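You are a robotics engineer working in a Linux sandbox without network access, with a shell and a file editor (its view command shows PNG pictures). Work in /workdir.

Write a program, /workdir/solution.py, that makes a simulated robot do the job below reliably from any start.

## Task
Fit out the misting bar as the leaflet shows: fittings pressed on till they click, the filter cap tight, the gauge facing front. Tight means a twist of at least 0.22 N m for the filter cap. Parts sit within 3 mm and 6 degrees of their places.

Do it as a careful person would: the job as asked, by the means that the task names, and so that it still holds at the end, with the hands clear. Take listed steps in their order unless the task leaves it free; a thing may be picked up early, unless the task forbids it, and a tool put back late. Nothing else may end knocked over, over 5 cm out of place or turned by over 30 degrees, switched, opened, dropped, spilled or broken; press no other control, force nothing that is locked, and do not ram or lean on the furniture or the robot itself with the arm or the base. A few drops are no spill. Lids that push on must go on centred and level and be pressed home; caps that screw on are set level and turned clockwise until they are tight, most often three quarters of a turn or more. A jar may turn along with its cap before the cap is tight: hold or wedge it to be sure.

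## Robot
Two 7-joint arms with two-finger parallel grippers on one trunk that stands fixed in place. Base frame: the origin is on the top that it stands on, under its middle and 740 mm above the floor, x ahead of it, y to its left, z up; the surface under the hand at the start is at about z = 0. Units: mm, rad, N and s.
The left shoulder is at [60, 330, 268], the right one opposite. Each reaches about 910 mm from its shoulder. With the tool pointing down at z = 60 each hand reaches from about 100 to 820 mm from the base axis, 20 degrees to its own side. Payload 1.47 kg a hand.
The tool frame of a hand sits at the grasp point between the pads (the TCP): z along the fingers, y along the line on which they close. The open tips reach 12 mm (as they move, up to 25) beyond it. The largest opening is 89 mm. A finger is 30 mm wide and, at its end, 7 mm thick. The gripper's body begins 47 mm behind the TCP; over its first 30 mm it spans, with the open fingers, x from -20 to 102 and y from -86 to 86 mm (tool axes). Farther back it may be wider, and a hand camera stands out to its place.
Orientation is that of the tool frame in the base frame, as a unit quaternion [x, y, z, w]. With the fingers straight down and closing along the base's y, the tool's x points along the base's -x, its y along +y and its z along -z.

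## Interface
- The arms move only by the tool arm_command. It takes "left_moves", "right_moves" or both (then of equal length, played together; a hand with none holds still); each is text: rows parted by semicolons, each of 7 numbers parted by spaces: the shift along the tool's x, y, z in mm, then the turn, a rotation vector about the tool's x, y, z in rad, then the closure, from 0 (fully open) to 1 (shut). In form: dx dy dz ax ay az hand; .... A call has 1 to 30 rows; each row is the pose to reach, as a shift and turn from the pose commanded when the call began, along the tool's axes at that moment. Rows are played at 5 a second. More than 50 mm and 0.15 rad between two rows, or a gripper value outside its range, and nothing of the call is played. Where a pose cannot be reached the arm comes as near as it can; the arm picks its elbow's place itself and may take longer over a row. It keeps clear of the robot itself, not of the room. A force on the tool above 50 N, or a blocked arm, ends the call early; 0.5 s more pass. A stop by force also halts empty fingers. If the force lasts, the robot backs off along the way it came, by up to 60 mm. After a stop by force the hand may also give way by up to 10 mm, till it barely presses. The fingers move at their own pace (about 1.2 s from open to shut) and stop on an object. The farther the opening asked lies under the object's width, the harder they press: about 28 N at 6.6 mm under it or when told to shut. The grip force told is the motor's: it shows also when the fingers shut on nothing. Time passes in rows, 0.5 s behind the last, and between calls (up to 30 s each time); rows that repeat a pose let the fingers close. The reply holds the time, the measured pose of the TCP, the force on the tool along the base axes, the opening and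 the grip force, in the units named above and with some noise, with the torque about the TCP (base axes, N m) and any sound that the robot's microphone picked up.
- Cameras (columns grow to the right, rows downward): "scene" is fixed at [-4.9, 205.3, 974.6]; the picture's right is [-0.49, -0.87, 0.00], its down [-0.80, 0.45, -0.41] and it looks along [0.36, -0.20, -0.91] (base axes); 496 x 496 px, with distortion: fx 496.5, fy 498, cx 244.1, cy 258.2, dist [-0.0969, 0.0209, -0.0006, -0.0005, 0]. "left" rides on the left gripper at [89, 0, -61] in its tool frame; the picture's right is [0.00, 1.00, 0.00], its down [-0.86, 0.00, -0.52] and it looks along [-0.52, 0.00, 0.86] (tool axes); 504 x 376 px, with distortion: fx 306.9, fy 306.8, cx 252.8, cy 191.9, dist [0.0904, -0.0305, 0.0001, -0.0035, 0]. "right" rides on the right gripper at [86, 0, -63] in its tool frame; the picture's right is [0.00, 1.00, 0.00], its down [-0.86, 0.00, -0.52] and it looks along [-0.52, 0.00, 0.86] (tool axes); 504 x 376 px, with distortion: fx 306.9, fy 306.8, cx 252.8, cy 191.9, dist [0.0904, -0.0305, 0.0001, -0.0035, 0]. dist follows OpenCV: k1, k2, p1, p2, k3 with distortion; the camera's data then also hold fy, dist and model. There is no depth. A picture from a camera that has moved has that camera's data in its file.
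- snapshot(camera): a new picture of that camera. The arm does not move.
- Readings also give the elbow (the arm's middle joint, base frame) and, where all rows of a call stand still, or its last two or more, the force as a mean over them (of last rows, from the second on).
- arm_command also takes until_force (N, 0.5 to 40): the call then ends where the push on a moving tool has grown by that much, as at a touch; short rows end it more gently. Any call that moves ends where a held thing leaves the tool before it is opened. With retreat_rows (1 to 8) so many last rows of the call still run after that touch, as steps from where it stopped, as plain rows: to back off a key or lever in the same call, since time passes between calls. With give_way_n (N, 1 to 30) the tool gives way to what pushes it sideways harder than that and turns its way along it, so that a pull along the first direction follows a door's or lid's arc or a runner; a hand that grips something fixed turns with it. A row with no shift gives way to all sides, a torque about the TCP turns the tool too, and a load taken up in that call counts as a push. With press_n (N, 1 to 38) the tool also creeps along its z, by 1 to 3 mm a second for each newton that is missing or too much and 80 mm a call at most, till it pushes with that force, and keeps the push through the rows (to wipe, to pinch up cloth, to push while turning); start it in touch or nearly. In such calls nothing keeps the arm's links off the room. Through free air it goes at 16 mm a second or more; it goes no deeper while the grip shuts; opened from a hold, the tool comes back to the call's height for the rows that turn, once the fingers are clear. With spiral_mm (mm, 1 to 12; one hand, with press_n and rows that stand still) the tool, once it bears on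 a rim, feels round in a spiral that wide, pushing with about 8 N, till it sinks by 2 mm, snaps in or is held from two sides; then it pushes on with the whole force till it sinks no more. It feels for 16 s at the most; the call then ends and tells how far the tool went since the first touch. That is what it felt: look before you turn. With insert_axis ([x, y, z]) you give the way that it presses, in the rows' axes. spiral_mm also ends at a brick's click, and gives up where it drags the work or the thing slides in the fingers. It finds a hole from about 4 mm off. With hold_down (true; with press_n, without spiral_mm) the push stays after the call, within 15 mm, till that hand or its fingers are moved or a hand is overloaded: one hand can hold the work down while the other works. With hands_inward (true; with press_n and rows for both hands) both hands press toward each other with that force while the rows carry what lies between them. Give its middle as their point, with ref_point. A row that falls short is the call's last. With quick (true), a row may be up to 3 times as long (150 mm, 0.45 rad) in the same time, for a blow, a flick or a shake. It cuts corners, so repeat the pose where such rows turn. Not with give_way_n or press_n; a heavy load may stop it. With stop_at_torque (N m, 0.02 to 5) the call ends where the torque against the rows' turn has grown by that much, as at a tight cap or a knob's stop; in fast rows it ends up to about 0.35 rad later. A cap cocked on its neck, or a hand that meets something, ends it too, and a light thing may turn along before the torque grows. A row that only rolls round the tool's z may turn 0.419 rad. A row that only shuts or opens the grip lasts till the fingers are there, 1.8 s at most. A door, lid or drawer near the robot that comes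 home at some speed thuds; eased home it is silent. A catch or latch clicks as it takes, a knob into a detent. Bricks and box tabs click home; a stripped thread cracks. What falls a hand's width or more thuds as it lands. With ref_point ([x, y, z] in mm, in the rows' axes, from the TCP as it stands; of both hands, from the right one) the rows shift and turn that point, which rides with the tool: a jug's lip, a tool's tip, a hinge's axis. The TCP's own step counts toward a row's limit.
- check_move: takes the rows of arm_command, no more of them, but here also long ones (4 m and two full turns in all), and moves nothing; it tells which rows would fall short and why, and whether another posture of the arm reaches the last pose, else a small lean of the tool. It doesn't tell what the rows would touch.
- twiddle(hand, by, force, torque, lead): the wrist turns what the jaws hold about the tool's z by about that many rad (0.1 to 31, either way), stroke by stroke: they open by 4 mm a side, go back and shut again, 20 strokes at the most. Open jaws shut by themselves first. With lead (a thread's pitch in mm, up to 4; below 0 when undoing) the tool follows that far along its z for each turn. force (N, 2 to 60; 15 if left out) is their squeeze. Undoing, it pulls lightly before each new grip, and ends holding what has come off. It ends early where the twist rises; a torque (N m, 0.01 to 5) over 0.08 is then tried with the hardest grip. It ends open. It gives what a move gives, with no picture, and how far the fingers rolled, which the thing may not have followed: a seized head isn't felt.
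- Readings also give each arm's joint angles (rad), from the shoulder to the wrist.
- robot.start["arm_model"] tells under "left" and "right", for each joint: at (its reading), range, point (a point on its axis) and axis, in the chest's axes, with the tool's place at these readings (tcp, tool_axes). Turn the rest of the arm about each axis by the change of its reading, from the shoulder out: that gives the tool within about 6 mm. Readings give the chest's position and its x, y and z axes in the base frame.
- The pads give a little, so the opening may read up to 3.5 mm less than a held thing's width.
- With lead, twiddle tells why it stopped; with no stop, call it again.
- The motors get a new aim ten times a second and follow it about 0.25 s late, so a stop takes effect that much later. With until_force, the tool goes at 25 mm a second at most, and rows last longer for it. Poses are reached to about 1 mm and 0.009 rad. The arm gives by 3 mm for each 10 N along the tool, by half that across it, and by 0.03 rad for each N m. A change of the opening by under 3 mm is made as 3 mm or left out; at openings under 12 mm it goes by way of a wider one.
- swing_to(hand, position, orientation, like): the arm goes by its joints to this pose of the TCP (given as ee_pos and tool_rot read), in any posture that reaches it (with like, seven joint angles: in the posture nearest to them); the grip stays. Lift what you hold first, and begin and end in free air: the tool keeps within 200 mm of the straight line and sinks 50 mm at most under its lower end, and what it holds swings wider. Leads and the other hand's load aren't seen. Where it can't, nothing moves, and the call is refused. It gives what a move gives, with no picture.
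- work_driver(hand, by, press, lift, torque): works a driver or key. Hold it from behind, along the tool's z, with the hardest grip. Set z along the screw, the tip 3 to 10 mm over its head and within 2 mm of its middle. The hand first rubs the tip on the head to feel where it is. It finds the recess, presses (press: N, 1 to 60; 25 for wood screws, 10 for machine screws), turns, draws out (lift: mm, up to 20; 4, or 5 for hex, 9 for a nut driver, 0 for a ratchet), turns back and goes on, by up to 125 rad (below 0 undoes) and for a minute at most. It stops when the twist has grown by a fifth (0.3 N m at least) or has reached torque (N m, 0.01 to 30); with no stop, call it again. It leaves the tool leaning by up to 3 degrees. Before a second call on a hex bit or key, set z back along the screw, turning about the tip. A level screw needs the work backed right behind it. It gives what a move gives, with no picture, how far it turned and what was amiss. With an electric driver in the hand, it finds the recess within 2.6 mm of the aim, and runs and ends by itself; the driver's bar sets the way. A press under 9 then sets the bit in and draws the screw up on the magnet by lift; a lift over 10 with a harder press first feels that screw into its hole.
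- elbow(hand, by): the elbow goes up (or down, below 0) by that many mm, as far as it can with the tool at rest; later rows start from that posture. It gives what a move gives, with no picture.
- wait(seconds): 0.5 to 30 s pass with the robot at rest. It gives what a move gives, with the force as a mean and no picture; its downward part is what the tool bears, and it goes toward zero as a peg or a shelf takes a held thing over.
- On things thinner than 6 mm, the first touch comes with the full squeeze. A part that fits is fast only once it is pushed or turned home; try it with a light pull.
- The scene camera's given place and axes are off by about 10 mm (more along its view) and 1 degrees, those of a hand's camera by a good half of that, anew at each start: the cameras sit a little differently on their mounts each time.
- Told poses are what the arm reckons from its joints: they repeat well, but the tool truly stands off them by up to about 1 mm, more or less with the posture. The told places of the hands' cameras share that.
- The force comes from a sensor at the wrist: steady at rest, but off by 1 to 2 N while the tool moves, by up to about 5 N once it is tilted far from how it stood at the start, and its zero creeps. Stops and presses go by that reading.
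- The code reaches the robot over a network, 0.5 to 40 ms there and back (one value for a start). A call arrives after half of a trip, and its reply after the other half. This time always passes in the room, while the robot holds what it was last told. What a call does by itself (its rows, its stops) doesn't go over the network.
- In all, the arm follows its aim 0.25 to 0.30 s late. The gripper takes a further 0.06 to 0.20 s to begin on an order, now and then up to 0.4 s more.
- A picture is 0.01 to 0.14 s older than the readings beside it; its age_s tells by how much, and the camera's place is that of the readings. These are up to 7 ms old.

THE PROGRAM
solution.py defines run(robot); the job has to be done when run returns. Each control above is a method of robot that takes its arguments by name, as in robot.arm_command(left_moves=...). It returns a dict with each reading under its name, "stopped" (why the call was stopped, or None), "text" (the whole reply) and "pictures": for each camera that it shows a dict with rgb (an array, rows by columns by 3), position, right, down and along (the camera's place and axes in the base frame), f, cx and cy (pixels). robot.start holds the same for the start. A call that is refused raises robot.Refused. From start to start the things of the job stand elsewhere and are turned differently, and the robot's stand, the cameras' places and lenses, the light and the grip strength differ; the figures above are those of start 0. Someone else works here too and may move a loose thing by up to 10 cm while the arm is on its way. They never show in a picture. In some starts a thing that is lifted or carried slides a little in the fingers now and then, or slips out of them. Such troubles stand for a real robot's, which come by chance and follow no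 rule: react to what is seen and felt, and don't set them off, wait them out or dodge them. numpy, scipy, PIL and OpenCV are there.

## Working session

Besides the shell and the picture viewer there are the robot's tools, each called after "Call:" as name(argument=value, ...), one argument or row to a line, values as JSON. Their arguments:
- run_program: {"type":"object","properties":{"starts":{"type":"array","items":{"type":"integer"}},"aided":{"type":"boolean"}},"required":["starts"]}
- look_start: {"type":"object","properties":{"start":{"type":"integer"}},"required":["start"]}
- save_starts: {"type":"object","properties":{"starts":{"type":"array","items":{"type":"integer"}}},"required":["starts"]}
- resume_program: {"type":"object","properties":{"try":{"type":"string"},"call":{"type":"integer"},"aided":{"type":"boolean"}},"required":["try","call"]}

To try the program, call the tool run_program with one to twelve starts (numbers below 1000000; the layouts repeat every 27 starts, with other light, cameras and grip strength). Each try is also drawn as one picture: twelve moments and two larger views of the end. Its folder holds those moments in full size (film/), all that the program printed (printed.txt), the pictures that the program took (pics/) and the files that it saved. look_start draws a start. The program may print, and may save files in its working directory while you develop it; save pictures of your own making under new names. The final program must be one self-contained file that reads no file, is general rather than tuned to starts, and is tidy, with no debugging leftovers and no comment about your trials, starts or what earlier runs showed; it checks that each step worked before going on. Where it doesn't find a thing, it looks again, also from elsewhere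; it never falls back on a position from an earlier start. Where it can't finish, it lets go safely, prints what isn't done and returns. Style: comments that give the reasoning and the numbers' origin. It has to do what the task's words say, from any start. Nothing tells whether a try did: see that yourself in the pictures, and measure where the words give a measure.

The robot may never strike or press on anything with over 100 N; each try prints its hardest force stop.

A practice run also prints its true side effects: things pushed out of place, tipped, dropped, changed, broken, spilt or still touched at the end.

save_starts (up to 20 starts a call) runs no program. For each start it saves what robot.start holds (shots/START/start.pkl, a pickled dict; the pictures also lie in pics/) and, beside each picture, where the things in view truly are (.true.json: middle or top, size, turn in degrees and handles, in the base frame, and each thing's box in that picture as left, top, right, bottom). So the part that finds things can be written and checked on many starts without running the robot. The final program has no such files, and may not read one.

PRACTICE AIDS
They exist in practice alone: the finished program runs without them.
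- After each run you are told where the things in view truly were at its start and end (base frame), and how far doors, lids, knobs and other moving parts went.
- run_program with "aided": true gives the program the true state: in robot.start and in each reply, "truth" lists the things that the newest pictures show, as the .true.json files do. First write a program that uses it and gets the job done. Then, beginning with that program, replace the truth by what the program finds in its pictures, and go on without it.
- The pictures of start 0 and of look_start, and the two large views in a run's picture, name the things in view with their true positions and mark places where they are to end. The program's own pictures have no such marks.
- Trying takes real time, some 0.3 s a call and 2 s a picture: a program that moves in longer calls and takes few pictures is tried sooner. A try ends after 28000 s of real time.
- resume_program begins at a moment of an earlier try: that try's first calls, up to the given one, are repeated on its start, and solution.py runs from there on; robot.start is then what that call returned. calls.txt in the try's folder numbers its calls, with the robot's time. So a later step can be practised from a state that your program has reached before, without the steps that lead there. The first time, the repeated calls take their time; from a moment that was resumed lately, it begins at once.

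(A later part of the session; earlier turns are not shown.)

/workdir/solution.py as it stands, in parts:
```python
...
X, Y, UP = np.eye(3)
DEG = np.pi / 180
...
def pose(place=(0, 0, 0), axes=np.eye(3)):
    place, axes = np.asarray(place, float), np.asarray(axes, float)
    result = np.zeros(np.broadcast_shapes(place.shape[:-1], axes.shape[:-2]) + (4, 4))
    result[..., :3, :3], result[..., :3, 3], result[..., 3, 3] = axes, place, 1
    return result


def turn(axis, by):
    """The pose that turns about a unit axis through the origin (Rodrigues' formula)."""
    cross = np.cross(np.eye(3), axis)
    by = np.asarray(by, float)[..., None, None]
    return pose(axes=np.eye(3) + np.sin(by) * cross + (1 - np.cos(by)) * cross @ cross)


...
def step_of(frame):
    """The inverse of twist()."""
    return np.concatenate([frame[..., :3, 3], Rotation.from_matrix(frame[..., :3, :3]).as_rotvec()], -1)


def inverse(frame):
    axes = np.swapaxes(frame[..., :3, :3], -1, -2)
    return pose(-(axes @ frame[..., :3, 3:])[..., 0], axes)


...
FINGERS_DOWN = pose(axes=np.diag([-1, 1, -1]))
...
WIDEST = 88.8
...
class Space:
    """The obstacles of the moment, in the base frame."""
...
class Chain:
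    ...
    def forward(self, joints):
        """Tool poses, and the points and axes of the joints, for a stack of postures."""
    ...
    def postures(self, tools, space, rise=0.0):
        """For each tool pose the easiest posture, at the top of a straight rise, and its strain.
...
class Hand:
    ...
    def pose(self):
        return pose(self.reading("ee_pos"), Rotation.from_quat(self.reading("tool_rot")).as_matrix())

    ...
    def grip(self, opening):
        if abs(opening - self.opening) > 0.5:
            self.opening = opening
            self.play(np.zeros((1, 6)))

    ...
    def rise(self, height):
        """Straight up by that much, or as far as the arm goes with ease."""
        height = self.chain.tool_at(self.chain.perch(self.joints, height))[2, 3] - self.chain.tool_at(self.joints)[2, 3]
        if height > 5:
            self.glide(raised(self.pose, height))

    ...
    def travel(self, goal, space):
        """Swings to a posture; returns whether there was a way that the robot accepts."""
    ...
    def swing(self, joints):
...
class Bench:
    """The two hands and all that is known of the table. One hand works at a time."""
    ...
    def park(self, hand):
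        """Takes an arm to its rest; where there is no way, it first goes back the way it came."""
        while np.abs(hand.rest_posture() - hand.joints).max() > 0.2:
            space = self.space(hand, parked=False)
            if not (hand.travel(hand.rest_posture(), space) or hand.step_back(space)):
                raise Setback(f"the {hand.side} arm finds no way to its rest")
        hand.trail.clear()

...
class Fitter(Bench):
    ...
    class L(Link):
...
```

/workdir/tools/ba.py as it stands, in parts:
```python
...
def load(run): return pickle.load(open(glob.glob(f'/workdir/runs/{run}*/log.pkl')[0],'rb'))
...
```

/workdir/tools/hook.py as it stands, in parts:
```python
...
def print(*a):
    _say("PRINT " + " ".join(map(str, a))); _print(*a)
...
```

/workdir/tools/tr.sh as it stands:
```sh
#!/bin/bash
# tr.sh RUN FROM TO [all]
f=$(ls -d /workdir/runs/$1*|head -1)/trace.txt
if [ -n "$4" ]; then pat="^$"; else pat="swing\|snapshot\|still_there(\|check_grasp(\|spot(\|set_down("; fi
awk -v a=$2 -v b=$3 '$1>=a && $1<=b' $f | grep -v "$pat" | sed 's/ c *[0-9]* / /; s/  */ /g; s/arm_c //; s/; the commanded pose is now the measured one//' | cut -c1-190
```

```bash
cd /workdir && tools/tr.sh 025_start12 1905 1990 all | grep -v "snapshot\|still_there(" | cut -c1-170 | head -90
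```

```text
1905 t3114.0 . r n1 p[236.8 -47.1 94.4] f[-0.9 0.1 -0.9] tz0.01 g57.6
1906 t3115.6 . r n5 p[237.2 -45.4 94.2] f[-0.9 0.2 -0.6] tz0.00 g57.6
1907 t3116.4 . r n1 p[237.3 -45.6 94.2] f[-0.9 0.2 -0.8] tz0.01 g57.6
1908 t3118.3 . r n1 p[237.3 -45.6 94.2] f[-0.9 0.0 -0.5] tz0.01 g48.1
1909 t3122.1 . r n16 {'stop_at_torque': 0.25} p[237.1 -47.0 93.2] f[-1.4 -7.0 1.6] tz0.00 g48.1
1910 t3123.5 . r n1 p[237.1 -47.0 93.2] f[-0.9 0.3 -0.7] tz0.01 g56.9
1911 t3125.1 . r n5 p[237.8 -45.2 92.9] f[-1.1 0.3 -0.9] tz0.00 g56.9
1912 t3125.8 . r n1 p[237.7 -45.3 93.0] f[-1.0 0.1 -0.8] tz0.01 g56.9
1913 t3127.8 . r n1 p[237.6 -45.2 93.2] f[-0.9 0.0 -0.5] tz0.01 g48.8
1914 t3131.6 . r n16 {'stop_at_torque': 0.25} p[237.3 -47.3 92.0] f[0.0 -6.8 1.7] tz0.05 g48.8
1915 t3132.9 . r n1 p[237.3 -47.3 92.0] f[-0.9 0.3 -0.9] tz0.01 g56.9
1916 t3134.5 . r n5 p[237.6 -45.3 91.8] f[-0.8 0.8 -0.8] tz0.00 g56.9
1917 t3135.3 . r n1 p[237.4 -45.4 91.8] f[-1.0 0.4 -0.9] tz0.01 g56.9
1918 t3137.0 . r n1 p[237.3 -45.3 91.9] f[-0.7 0.3 -0.5] tz0.01 g48.4
1919 t3140.8 . r n16 {'stop_at_torque': 0.25} p[237.2 -47.4 90.8] f[0.5 -6.7 -0.4] tz0.04 g48.4
1920 t3142.4 . r n1 p[237.2 -47.4 90.7] f[-0.8 0.3 -1.0] tz0.00 g57.6
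1921 t3144.0 . r n5 p[237.3 -45.4 91.4] f[-0.9 0.3 -0.7] tz0.00 g57.6
1922 t3144.8 . r n1 p[237.1 -45.4 91.5] f[-0.9 0.4 -0.8] tz0.01 g57.6
1923 t3146.5 . r n1 p[237.2 -45.5 91.6] f[-0.5 1.8 -0.7] tz-0.03 g48.4
1924 t3149.9 . r n16 {'stop_at_torque': 0.25} p[237.2 -46.6 90.7] f[-0.8 3.1 -0.8] tz-0.47 g48.1 STOP stopped in row 15 (right hand): the torque grew by the amount asked
1925 t3151.1 . r n3 p[237.2 -46.7 90.6] f[-2.1 -6.0 4.8] tz0.46 g48.1
1925 t3151.1 let_go(57.00)
1926 t3152.6 . r n1 p[237.1 -46.8 90.5] f[-0.9 0.3 -0.8] tz0.01 g56.9
1927 t3153.8 . r n3 p[237.6 -46.9 111.0] f[-0.8 0.4 -0.9] tz0.01 g56.9
1927 t3153.8 in_seat(cap)
1927 t3153.8 touch_top(cap)
1928 t3157.8 . r n1 p[237.4 -45.8 114.0] f[-1.1 -1.1 7.8] tz0.02 g0.0
1928 t3157.8 come_over(cap, <r c0.6 phi0 lean0u w0 o0 h0.0 q[1.0 -0.4 0.0 2.6 0.0 1.0 0.7]>)
1929 t3158.8 . swing r n1 p[242.4 -47.6 118.3] f[-0.2 0.3 -0.1] tz0.01 g0.0 q[2.2 -0.8 -1.2 2.6 -0.9 1.1 -0.7] STOP stopped (right hand): the held thing left the tool
1929 t3158.8 come_over XX Setback: the right hand's swing was stopped: stopped (right hand): the held thing left the tool
1929 t3158.8 touch_top XX Setback: the right hand's swing was stopped: stopped (right hand): the held thing left the tool
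1929 t3158.8 in_seat XX Setback: the right hand's swing was stopped: stopped (right hand): the held thing left the tool
1929 t3158.8 screw_on XX Setback: the right hand's swing was stopped: stopped (right hand): the held thing left the tool
1929 t3158.8 PRINT cap: the right hand's swing was stopped: stopped (right hand): the held thing left the tool
1929 t3158.8 recover(cap, .)
1929 t3158.8 free_hand()
1930 t3159.5 . r n1 p[241.2 -48.8 128.0] f[-0.9 0.4 -0.8] tz0.01 g0.0
1931 t3160.3 . r n1 p[240.9 -48.7 151.0] f[-0.8 0.5 -0.7] tz0.01 g0.0
1931 t3160.3 catch_up(())
1931 t3160.3 in_seat(cap)
1931 t3160.3 touch_top(cap)
1931 t3160.3 come_over(cap, <r c0.6 phi0 lean0d w0 o0 h0.0 q[1.0 -0.4 0.0 2.6 0.0 1.0 -2.4]>)
1932 t3164.4 . swing r n1 p[237.3 -45.1 246.4] f[-0.8 0.3 -0.7] tz0.01 g0.0 q[1.0 -0.5 0.0 2.4 0.0 1.2 -2.4]
1933 t3164.4 still_there -> True err[0.3 0.1] yaw0.3 at[271 -19 82]
1933 t3164.4 come_over -> @[236.8 -45.9 114.2]
1934 t3169.3 . r n5 {'until_force': 6.0} p[236.7 -45.8 143.9] f[-1.1 0.1 -0.6] tz0.01 g0.0
1935 t3173.3 . r n17 {'until_force': 3} p[237.0 -45.6 113.9] f[-1.4 0.0 0.1] tz0.00 g0.0 STOP stopped in row 17 (right hand): the force on the tool changed by as much as 
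1935 t3173.3 touch_top -> @[236.8 -45.9 114.2]
1936 t3174.5 . r n3 p[236.5 -46.0 220.4] f[-1.0 0.3 -0.7] tz0.00 g0.0
1936 t3174.5 in_seat -> True
1936 t3174.5 screw_on(cap)
1936 t3174.5 grip_to_turn(cap, ((@[0.0 0.0 30.9],48.40,57.00,57.00,0.00)), ., -2.62)
1937 t3176.6 . r n1 p[236.6 -45.9 220.1] f[-1.0 0.2 -0.8] tz0.01 g57.2
1937 t3176.6 come_over(cap, <r c2.7 phi0 lean0u w48 o57 h0.0 q[2.1 -0.7 -1.0 2.6 -0.7 1.1 -2.4]>)
1938 t3178.9 . swing r n1 p[237.6 -45.8 224.7] f[-1.0 0.2 -0.7] tz0.00 g57.2 q[2.4 -1.1 -1.0 2.4 -0.8 1.5 -2.2]
1939 t3178.9 still_there -> True err[0.4 0.5] yaw0.2 at[271 -19 82]
1939 t3178.9 come_over -> @[236.9 -45.5 93.6]
1940 t3183.9 . r n5 {'until_force': 6.0} p[237.0 -45.7 118.2] f[-1.0 0.4 -0.6] tz0.00 g57.2
1941 t3185.5 . r n1 {'until_force': 4} p[236.5 -45.2 92.8] f[-1.0 0.4 -0.5] tz0.00 g57.2
1942 t3187.4 . r n1 p[237.0 -45.6 93.1] f[-0.4 -1.5 -0.9] tz0.07 g48.4
1942 t3187.4 grip_to_turn -> (<r c2.7 phi0 lean0u w48 o57 h0.0 q[2.1 -0.7 -1.0 2.6 -0.7 1.1 -2.4]>,-1.81)
1943 t3188.2 . r n1 p[237.0 -45.6 92.9] f[-1.9 -1.6 4.4] tz0.12 g48.4
1944 t3189.0 . r n16 {'stop_at_torque': 0.25} p[237.5 -45.4 92.8] f[-0.4 0.2 -0.5] tz-0.37 g48.4 STOP stopped in row 2 (right hand): the torque grew by the amount asked
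1945 t3190.2 . r n3 p[237.4 -45.5 92.7] f[0.3 -2.0 -0.2] tz0.07 g48.4
1946 t3191.3 . r n3 p[237.3 -45.7 92.5] f[0.0 -2.6 -0.5] tz0.18 g48.4
1947 t3192.5 . r n3 p[237.2 -45.8 92.3] f[0.2 0.7 -0.9] tz0.63 g48.4
1947 t3192.5 let_go(57.00)
1948 t3193.7 . r n1 p[237.3 -45.6 92.9] f[-1.1 0.4 -0.8] tz0.00 g57.2
1949 t3194.9 . r n3 p[237.0 -45.6 113.1] f[-0.7 0.2 -0.8] tz0.00 g57.2
1949 t3194.9 in_seat(cap)
1949 t3194.9 touch_top(cap)
1950 t3197.9 . r n1 p[237.3 -45.5 114.2] f[-0.3 -0.2 1.4] tz-0.02 g0.0
1950 t3197.9 come_over(cap, <r c0.6 phi0 lean0d w0 o0 h0.0 q[1.0 -0.4 0.0 2.6 0.0 1.0 -2.4]>)
1951 t3198.9 . swing r n1 p[244.0 -47.0 123.9] f[0.7 0.7 0.3] tz-0.01 g0.0 q[2.3 -1.0 -1.3 2.6 -1.0 1.3 -2.1] STOP stopped (right hand): the held thing left the tool
1951 t3198.9 come_over XX Setback: the right hand's swing was stopped: stopped (right hand): the held thing left the tool
1951 t3198.9 touch_top XX Setback: the right hand's swing was stopped: stopped (right hand): the held thing left the tool
1951 t3198.9 in_seat XX Setback: the right hand's swing was stopped: stopped (right hand): the held thing left the tool
1951 t3198.9 screw_on XX Setback: the right hand's swing was stopped: stopped (right hand): the held thing left the tool
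1951 t3198.9 PRINT cap: the right hand's swing was stopped: stopped (right hand): the held thing left the tool
1951 t3198.9 recover(cap, .)
1951 t3198.9 free_hand()
1952 t3199.7 . r n1 p[241.7 -47.8 132.3] f[-0.9 0.4 -0.8] tz0.00 g0.0
1952 t3199.7 catch_up(())
1952 t3199.7 in_seat(cap)
1952 t3199.7 touch_top(cap)
1952 t3199.7 come_over(cap, <r c0.6 phi0 lean0u w0 o0 h0.0 q[1.0 -0.4 0.0 2.6 0.0 1.0 2.3]>)
1953 t3207.0 . swing r n1 p[236.7 -45.3 245.9] f[-1.0 0.2 -1.1] tz0.00 g0.0 q[1.0 -0.5 0.0 2.4 0.0 1.2 2.3]
1954 t3207.0 still_there -> True err[0.3 0.5] yaw0.2 at[271 -19 82]
1954 t3207.0 come_over -> @[236.8 -45.5 114.2]
1955 t3211.8 . r n5 {'until_force': 6.0} p[236.5 -45.2 143.9] f[-0.8 0.3 -1.0] tz0.01 g0.0
```

```bash
cd /workdir && tools/tr.sh 025_start3 1906 1975 all | grep -v "snapshot\|still_there(" | cut -c1-200 | head -110
```

```text
1906 t2640.2 . r n3 p[254.3 101.5 220.1] f[0.0 0.7 0.1] tz-0.05 g0.0
1906 t2640.2 in_seat -> True
1906 t2640.2 fit_out -> True
1906 t2640.2 fit_out(coupling)
1906 t2640.2 mount(coupling)
1906 t2640.2 take(coupling, <l c6.3 phi30 lean60u w26 o32 h1.9 q[-1.3 -0.1 0.5 2.8 0.3 1.5 -2.9]>)
1907 t2642.5 . l n1 p[-185.2 444.3 343.7] f[1.5 0.5 -0.1] tz-0.14 g32.4
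1908 t2645.0 . swing r n1 p[473.1 -253.7 284.0] f[-0.3 0.7 0.4] tz-0.04 g0.0 q[0.0 -0.1 0.2 2.0 -0.0 1.4 -0.2]
1909 t2646.7 . swing r n1 p[309.7 -577.8 348.8] f[-0.4 0.5 1.0] tz-0.05 g0.0 q[-0.8 -0.3 0.1 1.9 -0.0 1.6 -0.2]
1910 t2650.2 . swing r n1 p[-185.5 -444.6 342.8] f[-0.2 0.1 0.8] tz-0.05 g0.0 q[-2.6 -0.1 -0.1 1.9 -0.0 2.1 -0.2]
1911 t2650.2 !! swing_to refused: it found no way there; nothing moved
1912 t2652.7 . swing l n1 p[37.5 583.0 334.3] f[0.2 3.0 0.3] tz-0.09 g32.4 q[-1.7 -0.4 0.0 2.1 0.1 1.9 -2.6]
1913 t2652.7 !! swing_to refused: it found no way there; nothing moved
1914 t2653.7 . swing l n1 p[10.9 639.3 422.7] f[0.3 1.2 -0.6] tz-0.02 g32.4 q[-1.7 -0.5 -0.1 1.9 -0.0 1.7 -2.6]
1915 t2653.7 !! swing_to refused: it found no way there; nothing moved
1916 t2656.3 . swing l n1 p[-222.6 462.1 421.7] f[0.2 1.1 -0.1] tz-0.02 g32.4 q[-2.6 -0.5 -0.1 2.0 -0.0 1.7 -2.3]
1917 t2658.5 . swing l n1 p[57.9 545.0 289.3] f[0.1 2.5 0.8] tz-0.09 g32.4 q[-2.0 -0.5 0.2 2.3 0.2 1.8 -2.7]
1918 t2658.5 !! swing_to refused: it found no way there; nothing moved
1919 t2661.5 . swing l n1 p[288.8 542.7 421.2] f[0.2 0.9 -0.4] tz-0.01 g32.4 q[-0.7 -0.5 -0.0 1.9 -0.0 1.7 -2.9]
1920 t2661.5 !! swing_to refused: it found no way there; nothing moved
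1921 t2661.5 !! swing_to refused: it found no way there; nothing moved
1922 t2663.3 . swing l n1 p[290.6 519.9 312.7] f[0.0 2.7 0.2] tz0.05 g32.4 q[-0.9 -0.4 0.1 2.2 0.1 1.6 -2.9]
1923 t2663.3 !! swing_to refused: it found no way there; nothing moved
1924 t2664.4 . swing l n1 p[287.3 543.9 423.4] f[0.5 0.8 -0.6] tz-0.02 g32.4 q[-0.7 -0.5 -0.0 1.9 -0.0 1.7 -2.9]
1925 t2664.4 !! swing_to refused: it found no way there; nothing moved
1926 t2665.2 . swing l n1 p[288.5 543.3 422.6] f[0.5 0.8 -0.1] tz-0.02 g32.4 q[-0.7 -0.5 -0.0 1.9 -0.0 1.7 -2.9]
1927 t2665.2 !! swing_to refused: it found no way there; nothing moved
1928 t2666.0 . swing l n1 p[286.2 545.2 422.4] f[0.3 1.3 0.1] tz-0.01 g32.4 q[-0.7 -0.5 -0.0 1.9 -0.0 1.7 -2.9]
1929 t2666.0 !! swing_to refused: it found no way there; nothing moved
1929 t2666.0 take XX Setback: no free way for the left hand
1929 t2666.0 mount XX Setback: no free way for the left hand
1929 t2666.0 PRINT coupling: no free way for the left hand
1929 t2666.0 recover(coupling, .)
1929 t2666.0 free_hand()
1930 t2666.8 . l n1 p[286.1 545.0 431.6] f[0.4 1.2 -0.1] tz-0.02 g32.4
1930 t2666.8 catch_up(())
1930 t2666.8 find(coupling)
1931 t2668.4 . swing l n1 p[250.7 338.0 137.6] f[-0.2 1.7 0.2] tz0.13 g32.4 q[-0.0 -0.3 -0.0 2.6 -0.0 1.4 -2.6]
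1933 t2670.8 . swing l n1 p[209.8 412.1 137.1] f[-0.4 4.0 0.5] tz0.18 g32.4 q[-0.7 -0.4 -0.0 2.7 0.2 1.4 -1.3]
1935 t2675.7 . swing l n1 p[208.9 411.8 137.9] f[-0.3 4.1 0.5] tz0.18 g32.4 q[-0.8 -0.4 0.0 2.7 0.2 1.4 2.3]
1936 t2675.7 find -> None err[0.9 1.0 -0.7] tilt 90.0/90 at[167 339 12]
1936 t2675.7 mount(coupling)
1936 t2675.7 lay_out(coupling, 8.68)
1936 t2675.7 lay_out -> (<l c4.7 phi90 lean52u w54 o67 h1.6 q[-0.4 0.6 0.7 2.4 2.8 -1.2 0.3]>,.)
1936 t2675.7 take(coupling, <l c4.7 phi90 lean52u w54 o67 h1.6 q[-0.4 0.6 0.7 2.4 2.8 -1.2 0.3]>)
1937 t2687.2 . l n1 p[208.9 411.7 137.8] f[0.0 3.7 0.7] tz0.15 g67.1
1938 t2689.9 . swing l n1 p[435.0 532.8 155.6] f[1.9 -2.2 -0.2] tz0.24 g67.1 q[-0.5 -0.1 0.3 2.5 1.9 -0.4 0.9]
1939 t2692.0 . swing l n1 p[173.4 336.4 220.6] f[-0.1 0.6 -0.5] tz0.05 g67.1 q[-0.4 0.2 0.7 2.4 3.0 -1.5 0.0]
1940 t2692.0 still_there -> True err[1.1 0.6 -0.7] tilt 90.0/90 at[167 339 12]
1941 t2697.6 . l n6 {'until_force': 6.0} p[173.7 336.6 96.4] f[-0.1 -0.1 -0.2] tz-0.03 g67.1
1941 t2697.6 take XX Setback: something is in the left hand's way
1941 t2697.6 mount XX Setback: something is in the left hand's way
1941 t2697.6 PRINT coupling: something is in the left hand's way
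1941 t2697.6 recover(coupling, .)
1941 t2697.6 free_hand()
1942 t2698.4 . l n1 p[173.0 336.1 106.4] f[-0.1 -0.2 -0.6] tz-0.04 g67.1
1943 t2699.7 . l n3 p[173.5 336.1 191.1] f[-0.1 0.4 -0.4] tz0.03 g67.1
1943 t2699.7 catch_up(())
1943 t2699.7 find(coupling)
1944 t2701.8 . swing l n1 p[495.2 401.0 126.8] f[1.3 -2.1 -0.1] tz0.18 g67.1 q[-0.3 0.0 0.4 2.5 1.8 -0.3 1.1]
1945 t2704.7 . swing l n1 p[250.0 338.7 137.9] f[-0.1 1.8 -0.2] tz0.15 g67.1 q[-0.0 -0.3 -0.0 2.6 -0.0 1.4 2.6]
1947 t2706.5 . swing l n1 p[208.5 411.5 137.3] f[-0.5 4.0 0.5] tz0.19 g67.1 q[-0.7 -0.4 -0.0 2.7 0.2 1.4 1.8]
1949 t2711.1 . swing l n1 p[251.8 338.0 137.1] f[-0.3 2.4 -0.2] tz0.19 g67.1 q[0.0 -0.3 -0.0 2.6 -0.0 1.4 -1.6]
1950 t2711.1 find -> None err[1.0 0.9 -0.8] tilt 90.0/90 at[167 339 12]
1950 t2711.1 mount(coupling)
1950 t2711.1 lay_out(coupling, 8.66)
1950 t2711.1 lay_out -> (<l c5.3 phi90 lean37d w54 o67 h2.2 q[0.2 -0.5 0.0 2.9 -0.1 1.4 -0.1]>,.)
1950 t2711.1 take(coupling, <l c5.3 phi90 lean37d w54 o67 h2.2 q[0.2 -0.5 0.0 2.9 -0.1 1.4 -0.1]>)
1951 t2723.3 . swing l n1 p[171.3 337.4 220.9] f[0.2 0.5 -0.6] tz0.04 g67.1 q[0.2 -0.7 0.0 2.7 -0.1 1.8 -0.2]
1952 t2723.3 still_there -> True err[1.0 0.9 -0.8] tilt 90.0/90 at[167 339 12]
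1953 t2728.9 . l n6 {'until_force': 6.0} p[170.8 337.5 102.0] f[0.1 0.2 -0.2] tz0.01 g67.1
1953 t2728.9 take XX Setback: something is in the left hand's way
1953 t2728.9 mount XX Setback: something is in the left hand's way
1953 t2728.9 PRINT coupling: something is in the left hand's way
1953 t2728.9 recover(coupling, .)
1953 t2728.9 free_hand()
1954 t2729.8 . l n1 p[170.6 337.5 112.1] f[0.0 0.3 -0.3] tz0.01 g67.1
1955 t2731.1 . l n3 p[169.9 337.1 219.9] f[-0.1 0.7 -0.7] tz0.04 g67.1
1955 t2731.1 catch_up(())
1955 t2731.1 find(coupling)
1956 t2735.0 . swing l n1 p[250.7 339.0 137.5] f[-0.1 1.8 0.0] tz0.15 g67.1 q[-0.1 -0.3 0.0 2.6 -0.0 1.4 2.6]
1958 t2736.8 . swing l n1 p[208.5 412.1 137.3] f[-0.3 4.0 0.4] tz0.18 g67.1 q[-0.7 -0.4 -0.0 2.7 0.2 1.4 1.8]
1960 t2741.4 . swing l n1 p[251.3 338.4 137.0] f[-0.6 2.0 -0.1] tz0.16 g67.1 q[-0.0 -0.3 -0.0 2.6 -0.0 1.4 -1.6]
1961 t2741.4 find -> None err[1.1 0.8 -0.7] tilt 90.0/90 at[167 339 12]
1961 t2741.4 mount(coupling)
1961 t2741.4 lay_out(coupling, 8.59)
1961 t2741.4 lay_out -> (<r c3.2 phi90 lean52u w54 o67 h1.8 q[1.1 0.9 0.0 1.2 1.0 1.3 -2.1]>,.)
1961 t2741.4 take(coupling, <r c3.2 phi90 lean52u w54 o67 h1.8 q[1.1 0.9 0.0 1.2 1.0 1.3 -2.1]>)
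1962 t2766.0 . r n1 p[-185.3 -444.7 342.8] f[0.1 -0.1 0.7] tz-0.02 g67.7
1963 t2769.0 . swing l n1 p[118.7 616.2 319.6] f[0.2 2.7 0.2] tz0.01 g67.1 q[-1.3 -0.3 -0.1 2.1 -0.0 1.7 -1.6]
1964 t2771.3 . swing l n1 p[-185.5 443.9 343.1] f[1.4 0.3 0.1] tz-0.11 g67.1 q[-2.6 -0.1 -0.1 1.9 -0.0 2.1 -1.6]
1965 t2773.3 . swing r n1 p[32.4 -662.9 345.2] f[-0.1 0.1 0.6] tz-0.05 g67.7 q[-1.7 -0.1 -0.0 1.8 0.1 1.9 -0.6]
1966 t2775.8 . swing r n1 p[379.6 -569.2 363.8] f[-0.2 0.3 0.9] tz-0.03 g67.7 q[-0.8 -0.1 0.0 1.7 0.2 1.7 -1.0]
1967 t2778.4 . swing r n1 p[561.1 -109.2 308.2] f[0.1 0.3 0.8] tz-0.02 g67.7 q[0.2 0.3 -0.0 1.5 0.6 1.6 -1.5]
1968 t2781.0 . swing r n1 p[176.5 334.8 219.9] f[0.8 1.2 1.1] tz0.13 g67.7 q[1.1 0.8 0.0 1.2 0.9 1.4 -1.9]
1969 t2781.0 still_there -> True err[1.9 0.4 -0.7] tilt 90.0/90 at[168 338 12]
1970 t2787.5 . r n6 {'until_force': 6.0} p[173.5 336.5 93.3] f[0.4 1.3 1.1] tz0.12 g67.7
1970 t2787.5 take XX Setback: something is in the right hand's way
1970 t2787.5 mount XX Setback: something is in the right hand's way
1970 t2787.5 PRINT coupling: something is in the right hand's way
1970 t2787.5 recover(coupling, .)
1970 t2787.5 free_hand()
1971 t2788.2 . r n1 p[174.4 336.1 103.2] f[1.0 1.4 1.2] tz0.15 g67.7
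1972 t2789.4 . r n3 p[174.4 335.5 219.0] f[0.5 1.3 0.6] tz0.13 g67.7
1972 t2789.4 catch_up(())
1972 t2789.4 find(coupling)
1973 t2792.1 . swing r n1 p[561.3 -106.3 306.9] f[0.2 0.8 0.7] tz0.01 g67.7 q[0.2 0.3 0.0 1.5 0.6 1.5 -1.9]
1974 t2794.7 . swing r n1 p[380.3 -569.7 363.8] f[0.1 0.2 0.9] tz-0.03 g67.7 q[-0.8 -0.1 0.0 1.7 0.2 1.7 -1.9]
1975 t2796.6 . swing r n1 p[31.0 -662.1 344.0] f[-0.1 -0.1 0.2] tz-0.03 g67.7 q[-1.7 -0.1 -0.1 1.8 0.1 1.9 -1.9]
```

```bash
cd /workdir && python3 - <<'E'
import pickle
s,log=pickle.load(open('runs/025_start3/log.pkl','rb'))
for i in (1940,1952,1969,1910,1912):
    n,k,r=log[i]
    print(i,n,str(k)[:300]); print('   ',r if isinstance(r,str) else r['text'][:900]); print()
E
sed -n 1,5p runs/025_start3/calls.txt; grep -n "fit_out(coupling" -A3 runs/025_start13/trace.txt | head; grep "take(coupling" runs/025_start13/trace.txt runs/025_start3/trace.txt | cut -c1-200
```

```text
1940 arm_command {'left_moves': '-19.3085 -0.0383 14.7489 0.0002 0.0000 -0.0001 0.2455;-38.6169 -0.0766 29.4977 0.0003 0.0000 -0.0003 0.2455;-57.9254 -0.1149 44.2466 0.0005 0.0000 -0.0004 0.2455;-77.2339 -0.1532 58.9955 0.0007 0.0000 -0.0005 0.2455;-96.5424 -0.1915 73.7443 0.0008 0.0000 -0.0006 0.2455;-115.8508 -0.2
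    t: 2697.6
left_ee_pos: [173.7, 336.6, 96.4]
left_tool_rot: [0.174, 0.88, 0.086, -0.433]
left_contact_force: [-0.1, -0.1, -0.2]
left_wrist_torque: [0.04, 0.02, -0.03]
left_finger_gap: 67.1
left_gripper_force: 0.0
left_joint angles: [-0.26, 0.579, 0.574, 2.402, 2.817, -1.218, 0.269]
left_elbow: [257.9, 353.1, 489.0]
left hand out of reach, approached as far as the arm can: row 6 (row 6: the arm would meet the robot's body; short by 21.0 mm and 0.0 rad)
right_ee_pos: [-185.3, -444.6, 342.9]
right_tool_rot: [-0.291, 0.892, 0.041, 0.343]
right_contact_force: [0.1, 0.0, 1.1]
right_wrist_torque: [-0.02, 0.07, -0.04]
right_finger_gap: 0.0
right_gripper_force: 23.1
right_joint angles: [-2.604, -0.101, -0.096, 1.85, -0.002, 2.098, -0.187]
right_elbow: [37.7, -336.9, 564.9]
left joints allow a turn about the tool's z of: [0.349, -1.396]
chest position: [-0.1, -0.2, 268.0]
chest axes: [[1.0, 0.0, 0.

1952 arm_command {'left_moves': '14.4339 0.0054 18.8111 -0.0000 -0.0000 -0.0000 0.2455;28.8678 0.0109 37.6223 -0.0000 -0.0000 -0.0000 0.2455;43.3017 0.0163 56.4334 -0.0000 -0.0000 -0.0000 0.2455;57.7356 0.0218 75.2445 -0.0000 -0.0000 -0.0000 0.2455;72.1695 0.0272 94.0557 -0.0000 -0.0000 -0.0000 0.2455;86.6034 0.0326
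    t: 2728.9
left_ee_pos: [170.8, 337.5, 102.0]
left_tool_rot: [0.928, -0.188, -0.315, -0.063]
left_contact_force: [0.1, 0.2, -0.2]
left_wrist_torque: [-0.01, 0.04, 0.01]
left_finger_gap: 67.1
left_gripper_force: 0.0
left_joint angles: [0.194, -0.48, -0.002, 2.909, -0.127, 1.36, -0.138]
left_elbow: [-27.0, 346.9, 551.8]
left hand out of reach, approached as far as the arm can: row 6 (row 6: the arm would meet the robot's body; short by 24.0 mm and 0.0 rad)
right_ee_pos: [-185.3, -444.7, 342.9]
right_tool_rot: [-0.291, 0.892, 0.041, 0.343]
right_contact_force: [0.0, 0.4, 0.9]
right_wrist_torque: [-0.05, 0.05, -0.08]
right_finger_gap: 0.0
right_gripper_force: 22.5
right_joint angles: [-2.604, -0.101, -0.096, 1.85, -0.002, 2.098, -0.187]
right_elbow: [37.7, -336.9, 564.9]
left joints allow a turn about the tool's z of: [0.0, -1.047]
chest position: [-0.1, -0.2, 268.0]
chest axes: [[1.0, 0.0, 0

1969 arm_command {'right_moves': '-19.0280 0.0651 14.8336 0.0008 0.0002 -0.0013 0.2455;-38.0560 0.1301 29.6672 0.0016 0.0005 -0.0025 0.2455;-57.0840 0.1952 44.5007 0.0023 0.0007 -0.0038 0.2455;-76.1120 0.2603 59.3343 0.0031 0.0010 -0.0051 0.2455;-95.1399 0.3253 74.1679 0.0039 0.0012 -0.0064 0.2455;-114.1679 0.3904 8
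    t: 2787.5
left_ee_pos: [-185.3, 444.1, 342.8]
left_tool_rot: [0.794, 0.499, 0.19, 0.291]
left_contact_force: [1.6, 0.2, 0.4]
left_wrist_torque: [-0.04, 0.19, -0.12]
left_finger_gap: 67.1
left_gripper_force: 0.1
left_joint angles: [-2.604, -0.099, -0.098, 1.852, -0.003, 2.101, -1.576]
left_elbow: [38.0, 336.9, 564.9]
right_ee_pos: [173.5, 336.5, 93.3]
right_tool_rot: [0.175, 0.88, 0.086, -0.433]
right_contact_force: [0.4, 1.3, 1.1]
right_wrist_torque: [-0.14, -0.1, 0.12]
right_finger_gap: 67.7
right_gripper_force: 0.2
right_joint angles: [1.105, 0.93, 0.056, 1.237, 0.946, 1.229, -2.066]
right_elbow: [176.8, -90.9, 401.0]
right hand out of reach, approached as far as the arm can: row 6 (row 6: the arm would meet the robot's body; short by 18.0 mm and 0.0 rad)
right joints allow a turn about the tool's z of: [0.524, -1.047]
chest position: [-0.1, -0.2, 268.0]
chest axes: [[1.0, 0.0, 0.0], [

1910 swing_to {'hand': 'left', 'position': [170.92994086255942, 340.5360364646427, 220.00000061964323], 'like': [-1.3234183051540438, -0.46115786734988, 0.5, 2.633469442954495, 0.3431332232230817, 1.9865266334451785, -2.9210694298036644], 'orientation': [-0.5093270343174549, 0.6988622117699076, -0.231446990890786
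    it found no way there; nothing moved

1912 swing_to {'hand': 'left', 'position': [170.92994086255942, 340.5360364646427, 220.00000061964323], 'like': [-1.3234183051540438, -0.46115786734988, 0.5, 2.633469442954495, 0.3431332232230817, 1.9865266334451785, -2.9210694298036644], 'orientation': [-0.5093270343174549, 0.6988622117699076, -0.231446990890786
    it found no way there; nothing moved

1 3.9 s arm_command
2 5.8 s swing_to
3 7.7 s swing_to
4 9.6 s swing_to
5 9.7 s snapshot
2292:1417 t2155.8 c  178 fit_out(coupling)
2293-1417 t2155.8 c  178   mount(coupling)
2294-1417 t2155.8 c  179     lay_out(coupling, inf)
2295-1417 t2155.8 c  186     lay_out -> (<r c3.4 phi90 lean23d w54 o67 h1.8 q[1.3 1.0 0.0 1.0 0.4 1.2 1.4]>,.)
runs/025_start13/trace.txt:1417 t2155.8 c  186     take(coupling, <r c3.4 phi90 lean23d w54 o67 h1.8 q[1.3 1.0 0.0 1.0 0.4 1.2 1.4]>)
runs/025_start13/trace.txt:1461 t2235.8 c  197     take(coupling, <r c3.6 phi90 lean52u w54 o67 h1.8 q[1.1 1.1 0.0 0.9 0.9 1.4 -2.0]>)
runs/025_start13/trace.txt:1482 t2289.8 c  209     take(coupling, <l c4.8 phi90 lean52u w54 o67 h1.8 q[-0.5 0.6 0.7 2.4 2.8 -1.3 0.3]>)
runs/025_start13/trace.txt:1498 t2328.6 c  222     take(coupling, <l c6.5 phi90 lean37d w54 o60 h2.2 q[0.1 -0.5 0.0 2.9 -0.1 1.4 -0.2]>)
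runs/025_start13/trace.txt:1510 t2360.2 c  234     take(coupling, <r c7.5 phi90 lean23d w54 o67 h1.8 q[1.3 0.9 0.0 1.0 0.4 1.2 1.4]>)
runs/025_start13/trace.txt:1553 t2445.6 c  247     take(coupling, <r c7.6 phi90 lean52u w54 o67 h1.8 q[1.1 1.1 0.0 0.9 0.9 1.4 -2.0]>)
runs/025_start13/trace.txt:1574 t2499.8 c  260     take(coupling, <l c8.8 phi90 lean52u w54 o67 h1.8 q[-0.5 0.6 0.7 2.4 2.8 -1.3 0.3]>)
runs/025_start13/trace.txt:1590 t2538.3 c  273     take(coupling, <r c10.3 phi90 lean38d w54 o60 h2.2 q[1.2 1.0 0.0 1.0 0.7 1.3 1.2]>)
runs/025_start3/trace.txt:1906 t2640.2 c  175     take(coupling, <l c6.3 phi30 lean60u w26 o32 h1.9 q[-1.3 -0.1 0.5 2.8 0.3 1.5 -2.9]>)
runs/025_start3/trace.txt:1936 t2675.7 c  185     take(coupling, <l c4.7 phi90 lean52u w54 o67 h1.6 q[-0.4 0.6 0.7 2.4 2.8 -1.2 0.3]>)
runs/025_start3/trace.txt:1950 t2711.1 c  195     take(coupling, <l c5.3 phi90 lean37d w54 o67 h2.2 q[0.2 -0.5 0.0 2.9 -0.1 1.4 -0.1]>)
runs/025_start3/trace.txt:1961 t2741.4 c  219     take(coupling, <r c3.2 phi90 lean52u w54 o67 h1.8 q[1.1 0.9 0.0 1.2 1.0 1.3 -2.1]>)
runs/025_start3/trace.txt:1983 t2807.8 c  232     take(coupling, <r c8.1 phi90 lean52u w54 o67 h1.6 q[1.1 0.9 0.0 1.2 1.0 1.3 -2.1]>)
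runs/025_start3/trace.txt:2004 t2860.0 c  255     take(coupling, <l c8.5 phi90 lean52u w54 o67 h1.6 q[-0.4 0.6 0.7 2.4 2.8 -1.2 0.3]>)
runs/025_start3/trace.txt:2017 t2905.8 c  285     take(coupling, <r c3.6 phi90 lean22d w54 o60 h1.6 q[1.3 0.8 0.0 1.3 0.5 1.1 1.5]>)
runs/025_start3/trace.txt:2059 t3003.1 c  317     take(coupling, <r c6.5 phi90 lean37d w54 o67 h1.8 q[1.2 0.8 0.0 1.3 0.7 1.1 1.2]>)
```

View /workdir/shots/3/pics/000_scene.png

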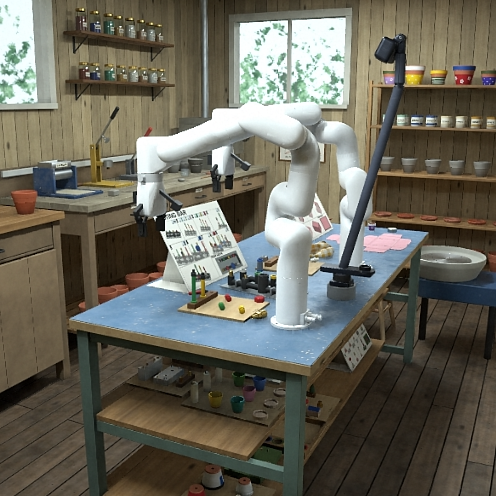

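```bash
cd /workdir && cat > exp/probe.py <<'E'


import pickle, time
def run(robot):
    b = Bench(robot); L, R = b.hands
    b.floor = 270
    for h in b.hands: h.rise(350 - h.pose[2, 3])
    b.park(L)
    t = pose((300, 250, 330)) @ FINGERS_DOWN
    j, c = R.chain.postures(t[None], Space([]))
    R.swing(j[0])
    def check(h, poses, gap):
        rows = ";".join(" ".join(f"{v:.4f}" for v in (*step_of(inverse(h.pose) @ p), 1 - gap / WIDEST)) for p in poses)
        t0 = time.time(); r = robot.check_move(**{h.side + "_moves": rows}); return r, time.time() - t0
    for z in (30, 100, 200):
        poses = [pose((60 + d, 330, z)) @ turn(Y, 50 * DEG) @ FINGERS_DOWN for d in np.arange(260, 60, -10)]
        r, dt = check(R, poses, 67)
        print(z, dt, {k: v for k, v in r.items()})
E
cat src/[a-z]_*.py exp/probe.py > solution.py
```

```text
(no output)
```

Call:
run_program(
  starts=[0],
  aided=true,
)

```text
start 0: the program ran to its end; ended at 8 s after 6 calls; force stops 0; side effects: none; picture: runs/029_start0/film.png
truly, at the start (base frame, mm): misting bar stand middle [277.0, -33.0, 37.0], turned 179.0 degrees; filter screen middle [267.0, -199.0, 34.0], turned 42.0 degrees; red riser pipe middle [332.0, 173.0, 14.0], turned -149.0 degrees; red mist nozzle middle [323.0, 242.0, 18.0], turned -90.0 degrees; yellow riser pipe middle [390.0, 290.0, 61.0], turned -90.0 degrees; yellow mist nozzle middle [467.0, 238.0, 9.0], turned 13.0 degrees; green riser pipe middle [390.0, 350.0, 74.0], turned -90.0 degrees; green mist nozzle middle [317.0, 316.0, 18.0], turned 132.0 degrees; filter cap middle [300.0, -348.0, 22.0], turned -96.0 degrees; pressure gauge middle [379.0, -357.0, 47.0], turned -96.0 degrees; end stopper middle [224.0,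 -357.0, 20.0], turned -29.0 degrees; tap grip middle [415.0, 152.0, 8.0], turned -116.0 degrees; hose coupling middle [173.0, 258.0, 13.0], turned -177.0 degrees; leaflet middle [568.0, -20.0, 133.0], turned -85.0 degrees; ware board middle [310.0, 290.0, 13.0], turned -90.0 degrees
truly, at the end (base frame, mm): misting bar stand middle [277.0, -33.0, 37.0], turned 179.0 degrees; filter screen middle [267.0, -199.0, 34.0], turned 42.0 degrees; red riser pipe middle [332.0, 173.0, 14.0], turned -149.0 degrees; red mist nozzle middle [323.0, 242.0, 18.0], turned -90.0 degrees; yellow riser pipe middle [390.0, 290.0, 61.0], turned -90.0 degrees; yellow mist nozzle middle [467.0, 238.0, 9.0], turned 13.0 degrees; green riser pipe middle [390.0, 350.0, 74.0], turned -90.0 degrees; green mist nozzle middle [317.0, 316.0, 18.0], turned 132.0 degrees; filter cap middle [300.0, -348.0, 22.0], turned -96.0 degrees; tap grip middle [415.0, 152.0, 8.0], turned -116.0 degrees; hose coupling middle [173.0, 258.0, 13.0], turned -177.0 degrees; ware board middle [310.0, 290.0, 13.0], turned -90.0 degrees
}}
200 0.31543993949890137 {'stopped': None, 'text': 'right hand would fall short: row 1, 2, 3, 4, 5, 6, 7, 8, 9, 10, 11, 12, 13, 14, 15, 16, 17, 18, 19, 20 (row 1: the arm is stretched; short by 125.0 mm and 0.698 rad; no clear posture reaches the last pose from here)', 'right hand would fall short': 'row 1, 2, 3, 4, 5, 6, 7, 8, 9, 10, 11, 12, 13, 14, 15, 16, 17, 18, 19, 20 (row 1: the arm is stretched; short by 125.0 mm and 0.698 rad; no clear posture reaches the last pose from here)', 'truth': [{'name': 'misting bar stand', 'centre': [277.0, -33.0, 37.0], 'size': [300.0, 130.0, 74.0], 'yaw': 179.0, 'tilt': 0, 'foot_top_z': [0.0, 74.0]}, {'name': 'filter screen', 'centre': [267.0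, -199.0, 34.0], 'size': [24.0, 24.0, 50.0], 'yaw': 42.0, 'tilt': 0, 'foot_top_z': [9.0, 59.0]}, {'name': 'red riser pipe', 'centre': [332.0, 173.0, 14.0], 'size': [21.0, 21.0, 76.0], 'yaw': -149.0, 'tilt': 79, 'foot_top_z': [-5.0, 33.0]}, {'name': 'red mist nozzle', 'centre': [323.0, 242.0, 18.0], 'size': [19.0, 19.0, 32.0], 'yaw': -90.0, 'tilt': 90, 'foot_top_z': [6.0, 30.0]}, {'name': 'yellow riser pipe', 'centre': [390.0, 290.0, 61.0], 'size': [21.0, 21.0, 101.0], 'yaw': -90.0, 'tilt': 0, 'foot_top_z': [11.0, 112.0]}, {'name': 'yellow mist nozzle', 'centre': [467.0, 238.0, 9.0], 'size': [19.0, 19.0, 32.0], 'yaw': 13.0, 'tilt': 90, 'foot_top_z': [-3.0, 21.0]}, {'name': 'green riser pipe', 'centre': [390.0, 350.0, 74.0], 'size': [21.0, 21.0, 126.0], 'yaw': -90.0, 'tilt': 0, 'foot_top_z': [11.0, 137.0]}, {'name': 'green mist nozzle', 'centre': [317.0, 316.0, 18.0], 'size': [19.0, 19.0, 32.0], 'yaw': 132.0, 'tilt': 91, 'foot_top_z': [6.0, 30.0]}, {'name': 'filter cap', 'centre': [300.0, -348.0, 22.0], 'size': [49.0, 49.0, 26.0], 'yaw': -96.0, 'tilt': 0, 'foot_top_z': [9.0, 35.0]}, {'name': 'pressure gauge', 'centre': [379.0, -357.0, 47.0], 'size': [42.0, 20.0, 72.0], 'yaw': -96.0, 'tilt': 0, 'foot_top_z': [11.0, 83.0]}, {'name': 'end stopper', 'centre': [224.0, -357.0, 20.0], 'size': [21.0, 21.0, 37.0], 'yaw': -29.0, 'tilt': 99, 'foot_top_z': [4.0, 35.0]}, {'name': 'tap grip', 'centre': [415.0, 152.0, 8.0], 'size': [34.0, 34.0, 16.0], 'yaw': -116.0, 'tilt': 0, 'foot_top_z': [0.0, 16.0]}, {'name': 'hose coupling', 'centre': [173.0, 258.0, 13.0], 'size': [27.0, 27.0, 54.0], 'yaw': -177.0, 'tilt': 90, 'foot_top_z': [-5.0, 30.0]}, {'name': 'ware board', 'centre': [310.0, 290.0, 13.0], 'size': [200.0, 240.0, 26.0], 'yaw': -90.0, 'tilt': 0, 'foot_top_z': [0.0, 27.0]}], 'pictures':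 {}}
```

```bash
cd /workdir && cat > exp/probe.py <<'E'


import pickle, time, re
def run(robot):
    b = Bench(robot); L, R = b.hands
    b.floor = 270
    for h in b.hands: h.rise(350 - h.pose[2, 3])
    b.park(R)
    rng = np.random.default_rng(1); out = []
    def check(h, poses, gap):
        rows = ";".join(" ".join(f"{v:.4f}" for v in (*step_of(inverse(h.pose) @ p), 1 - gap / WIDEST)) for p in poses)
        return robot.check_move(**{h.side + "_moves": rows})["text"]
    n = 0
    while n < 70:
        az = rng.uniform(-50, 50) * DEG; way = np.array([np.cos(az), np.sin(az), 0])
        lean = rng.choice([0, 15, 30, 45, 60, 75]) * DEG
        # the fingers point toward the column, more or less
        T = turn(UP, az + rng.uniform(-100, 100) * DEG) @ turn(Y, lean) @ turn(UP, rng.uniform(-np.pi, np.pi)) @ FINGERS_DOWN
        at = lambda d, z: pose(np.array([60, 330, z]) + d * way) @ T
        j, c = L.chain.postures(at(270, 30)[None], Space([]), 260)
        if not np.isfinite(c[0]) or c[0] > 5: continue
        if L.chain.forward(j)[0][0, 2, 3] < 250: continue
        try:
            if not L.travel(j[0], Space([], floor=180)): continue
        except Setback: continue
        n += 1
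        gap = rng.choice([0, 30, 60, 88])
        L.grip(gap)
        for z in (20, 50, 80, 120, 170, 230):
            ds = np.r_[270, np.arange(230, 85, -5)]
            poses = [at(d, z) for d in ds]
            text = check(L, poses, gap)
            out.append(dict(poses=poses, ds=ds, z=z, gap=gap, text=text, joints=L.joints, lean=lean))
    pickle.dump(out, open("probe.pkl", "wb"))
    for o in out[:12]: print(o['z'], o['text'][:60], o['text'][-130:])
E
cat src/[a-z]_*.py exp/probe.py > solution.py
```

```text
(no output)
```

Call:
run_program(
  starts=[0],
  aided=true,
)

```text
start 0: the program ran to its end; ended at 345 s after 563 calls; force stops 0; side effects: none; picture: runs/030_start0/film.png
truly, at the start (base frame, mm): misting bar stand middle [277.0, -33.0, 37.0], turned 179.0 degrees; filter screen middle [267.0, -199.0, 34.0], turned 42.0 degrees; red riser pipe middle [332.0, 173.0, 14.0], turned -149.0 degrees; red mist nozzle middle [323.0, 242.0, 18.0], turned -90.0 degrees; yellow riser pipe middle [390.0, 290.0, 61.0], turned -90.0 degrees; yellow mist nozzle middle [467.0, 238.0, 9.0], turned 13.0 degrees; green riser pipe middle [390.0, 350.0, 74.0], turned -90.0 degrees; green mist nozzle middle [317.0, 316.0, 18.0], turned 132.0 degrees; filter cap middle [300.0, -348.0, 22.0], turned -96.0 degrees; pressure gauge middle [379.0, -357.0, 47.0], turned -96.0 degrees; end stopper middle [224.0, -357.0, 20.0], turned -29.0 degrees; tap grip middle [415.0, 152.0, 8.0], turned -116.0 degrees; hose coupling middle [173.0, 258.0, 13.0], turned -177.0 degrees; leaflet middle [568.0, -20.0, 133.0], turned -85.0 degrees; ware board middle [310.0, 290.0, 13.0], turned -90.0 degrees
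truly, at the end (base frame, mm): misting bar stand middle [277.0, -33.0, 37.0], turned 179.0 degrees; filter screen middle [267.0, -199.0, 34.0], turned 42.0 degrees; red riser pipe middle [332.0, 173.0, 14.0], turned -149.0 degrees; red mist nozzle middle [323.0, 242.0, 18.0], turned -90.0 degrees; yellow riser pipe middle [390.0, 290.0, 61.0], turned -90.0 degrees; yellow mist nozzle middle [467.0, 238.0, 9.0], turned 13.0 degrees; green riser pipe middle [390.0, 350.0, 74.0], turned -90.0 degrees; green mist nozzle middle [317.0, 316.0, 18.0], turned 132.0 degrees; filter cap middle [300.0, -348.0, 22.0], turned -96.0 degrees; pressure gauge middle [379.0, -357.0, 47.0], turned -96.0 degrees; end stopper middle [224.0, -357.0, 20.0], turned -29.0 degrees; tap grip middle [415.0, 152.0, 8.0], turned -116.0 degrees; hose coupling middle [173.0, 258.0, 13.0], turned -177.0 degrees; ware board middle [310.0, 290.0, 13.0], turned -90.0 degrees
20 left hand would fall short: row 21, 22, 23, 24, 25, 26, 27,  9, 30 (row 21: the arm would meet the robot's body; short by 6.0 mm and 0.0 rad; no clear posture reaches the last pose from here)
50 left hand would fall short: row 21, 22, 23, 24, 25, 26, 27,  9, 30 (row 21: the arm would meet the robot's body; short by 6.0 mm and 0.0 rad; no clear posture reaches the last pose from here)
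80 left hand would fall short: row 21, 22, 23, 24, 25, 26, 27,  9, 30 (row 21: the arm would meet the robot's body; short by 6.0 mm and 0.0 rad; no clear posture reaches the last pose from here)
120 left hand would fall short: row 23, 24, 25, 26, 27, 28, 29,  9, 30 (row 23: the arm would meet the robot's body; short by 4.0 mm and 0.0 rad; no clear posture reaches the last pose from here)
170 left hand would fall short: row 24, 25, 26, 27, 28, 29, 30 ( 9, 30 (row 24: the arm would meet the robot's body; short by 6.0 mm and 0.0 rad; no clear posture reaches the last pose from here)
230 left hand would fall short: row 23, 24, 25, 26, 27, 28, 29,  9, 30 (row 23: the arm would meet the robot's body; short by 5.0 mm and 0.0 rad; no clear posture reaches the last pose from here)
20 left hand would fall short: row 12, 13, 14, 15, 16, 17, 18,  9, 30 (row 12: the arm would meet the robot's body; short by 6.0 mm and 0.0 rad; no clear posture reaches the last pose from here)
50 left hand would fall short: row 13, 14, 15, 16, 17, 18, 19,  ; no clear posture reaches the last pose from here; it does with the tool turned by [0.367, 0.332, 0.192] rad about the base axes)
80 left hand would fall short: row 13, 14, 15, 16, 17, 18, 19,  9, 30 (row 13: the arm would meet the robot's body; short by 3.0 mm and 0.0 rad; no clear posture reaches the last pose from here)
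120 left hand would fall short: row 16, 17, 18, 19, 20, 21, 22,  9, 30 (row 16: the arm would meet the robot's body; short by 5.0 mm and 0.0 rad; no clear posture reaches the last pose from here)
170 left hand would fall short: row 16, 17, 18, 19, 20, 21, 22,  9, 30 (row 16: the arm would meet the robot's body; short by 5.0 mm and 0.0 rad; no clear posture reaches the last pose from here)
230 left hand would fall short: row 16, 17, 18, 19, 20, 21, 22,   no clear posture reaches the last pose from here; it does with the tool turned by [-0.384, 0.314, 0.175] rad about the base axes)
```

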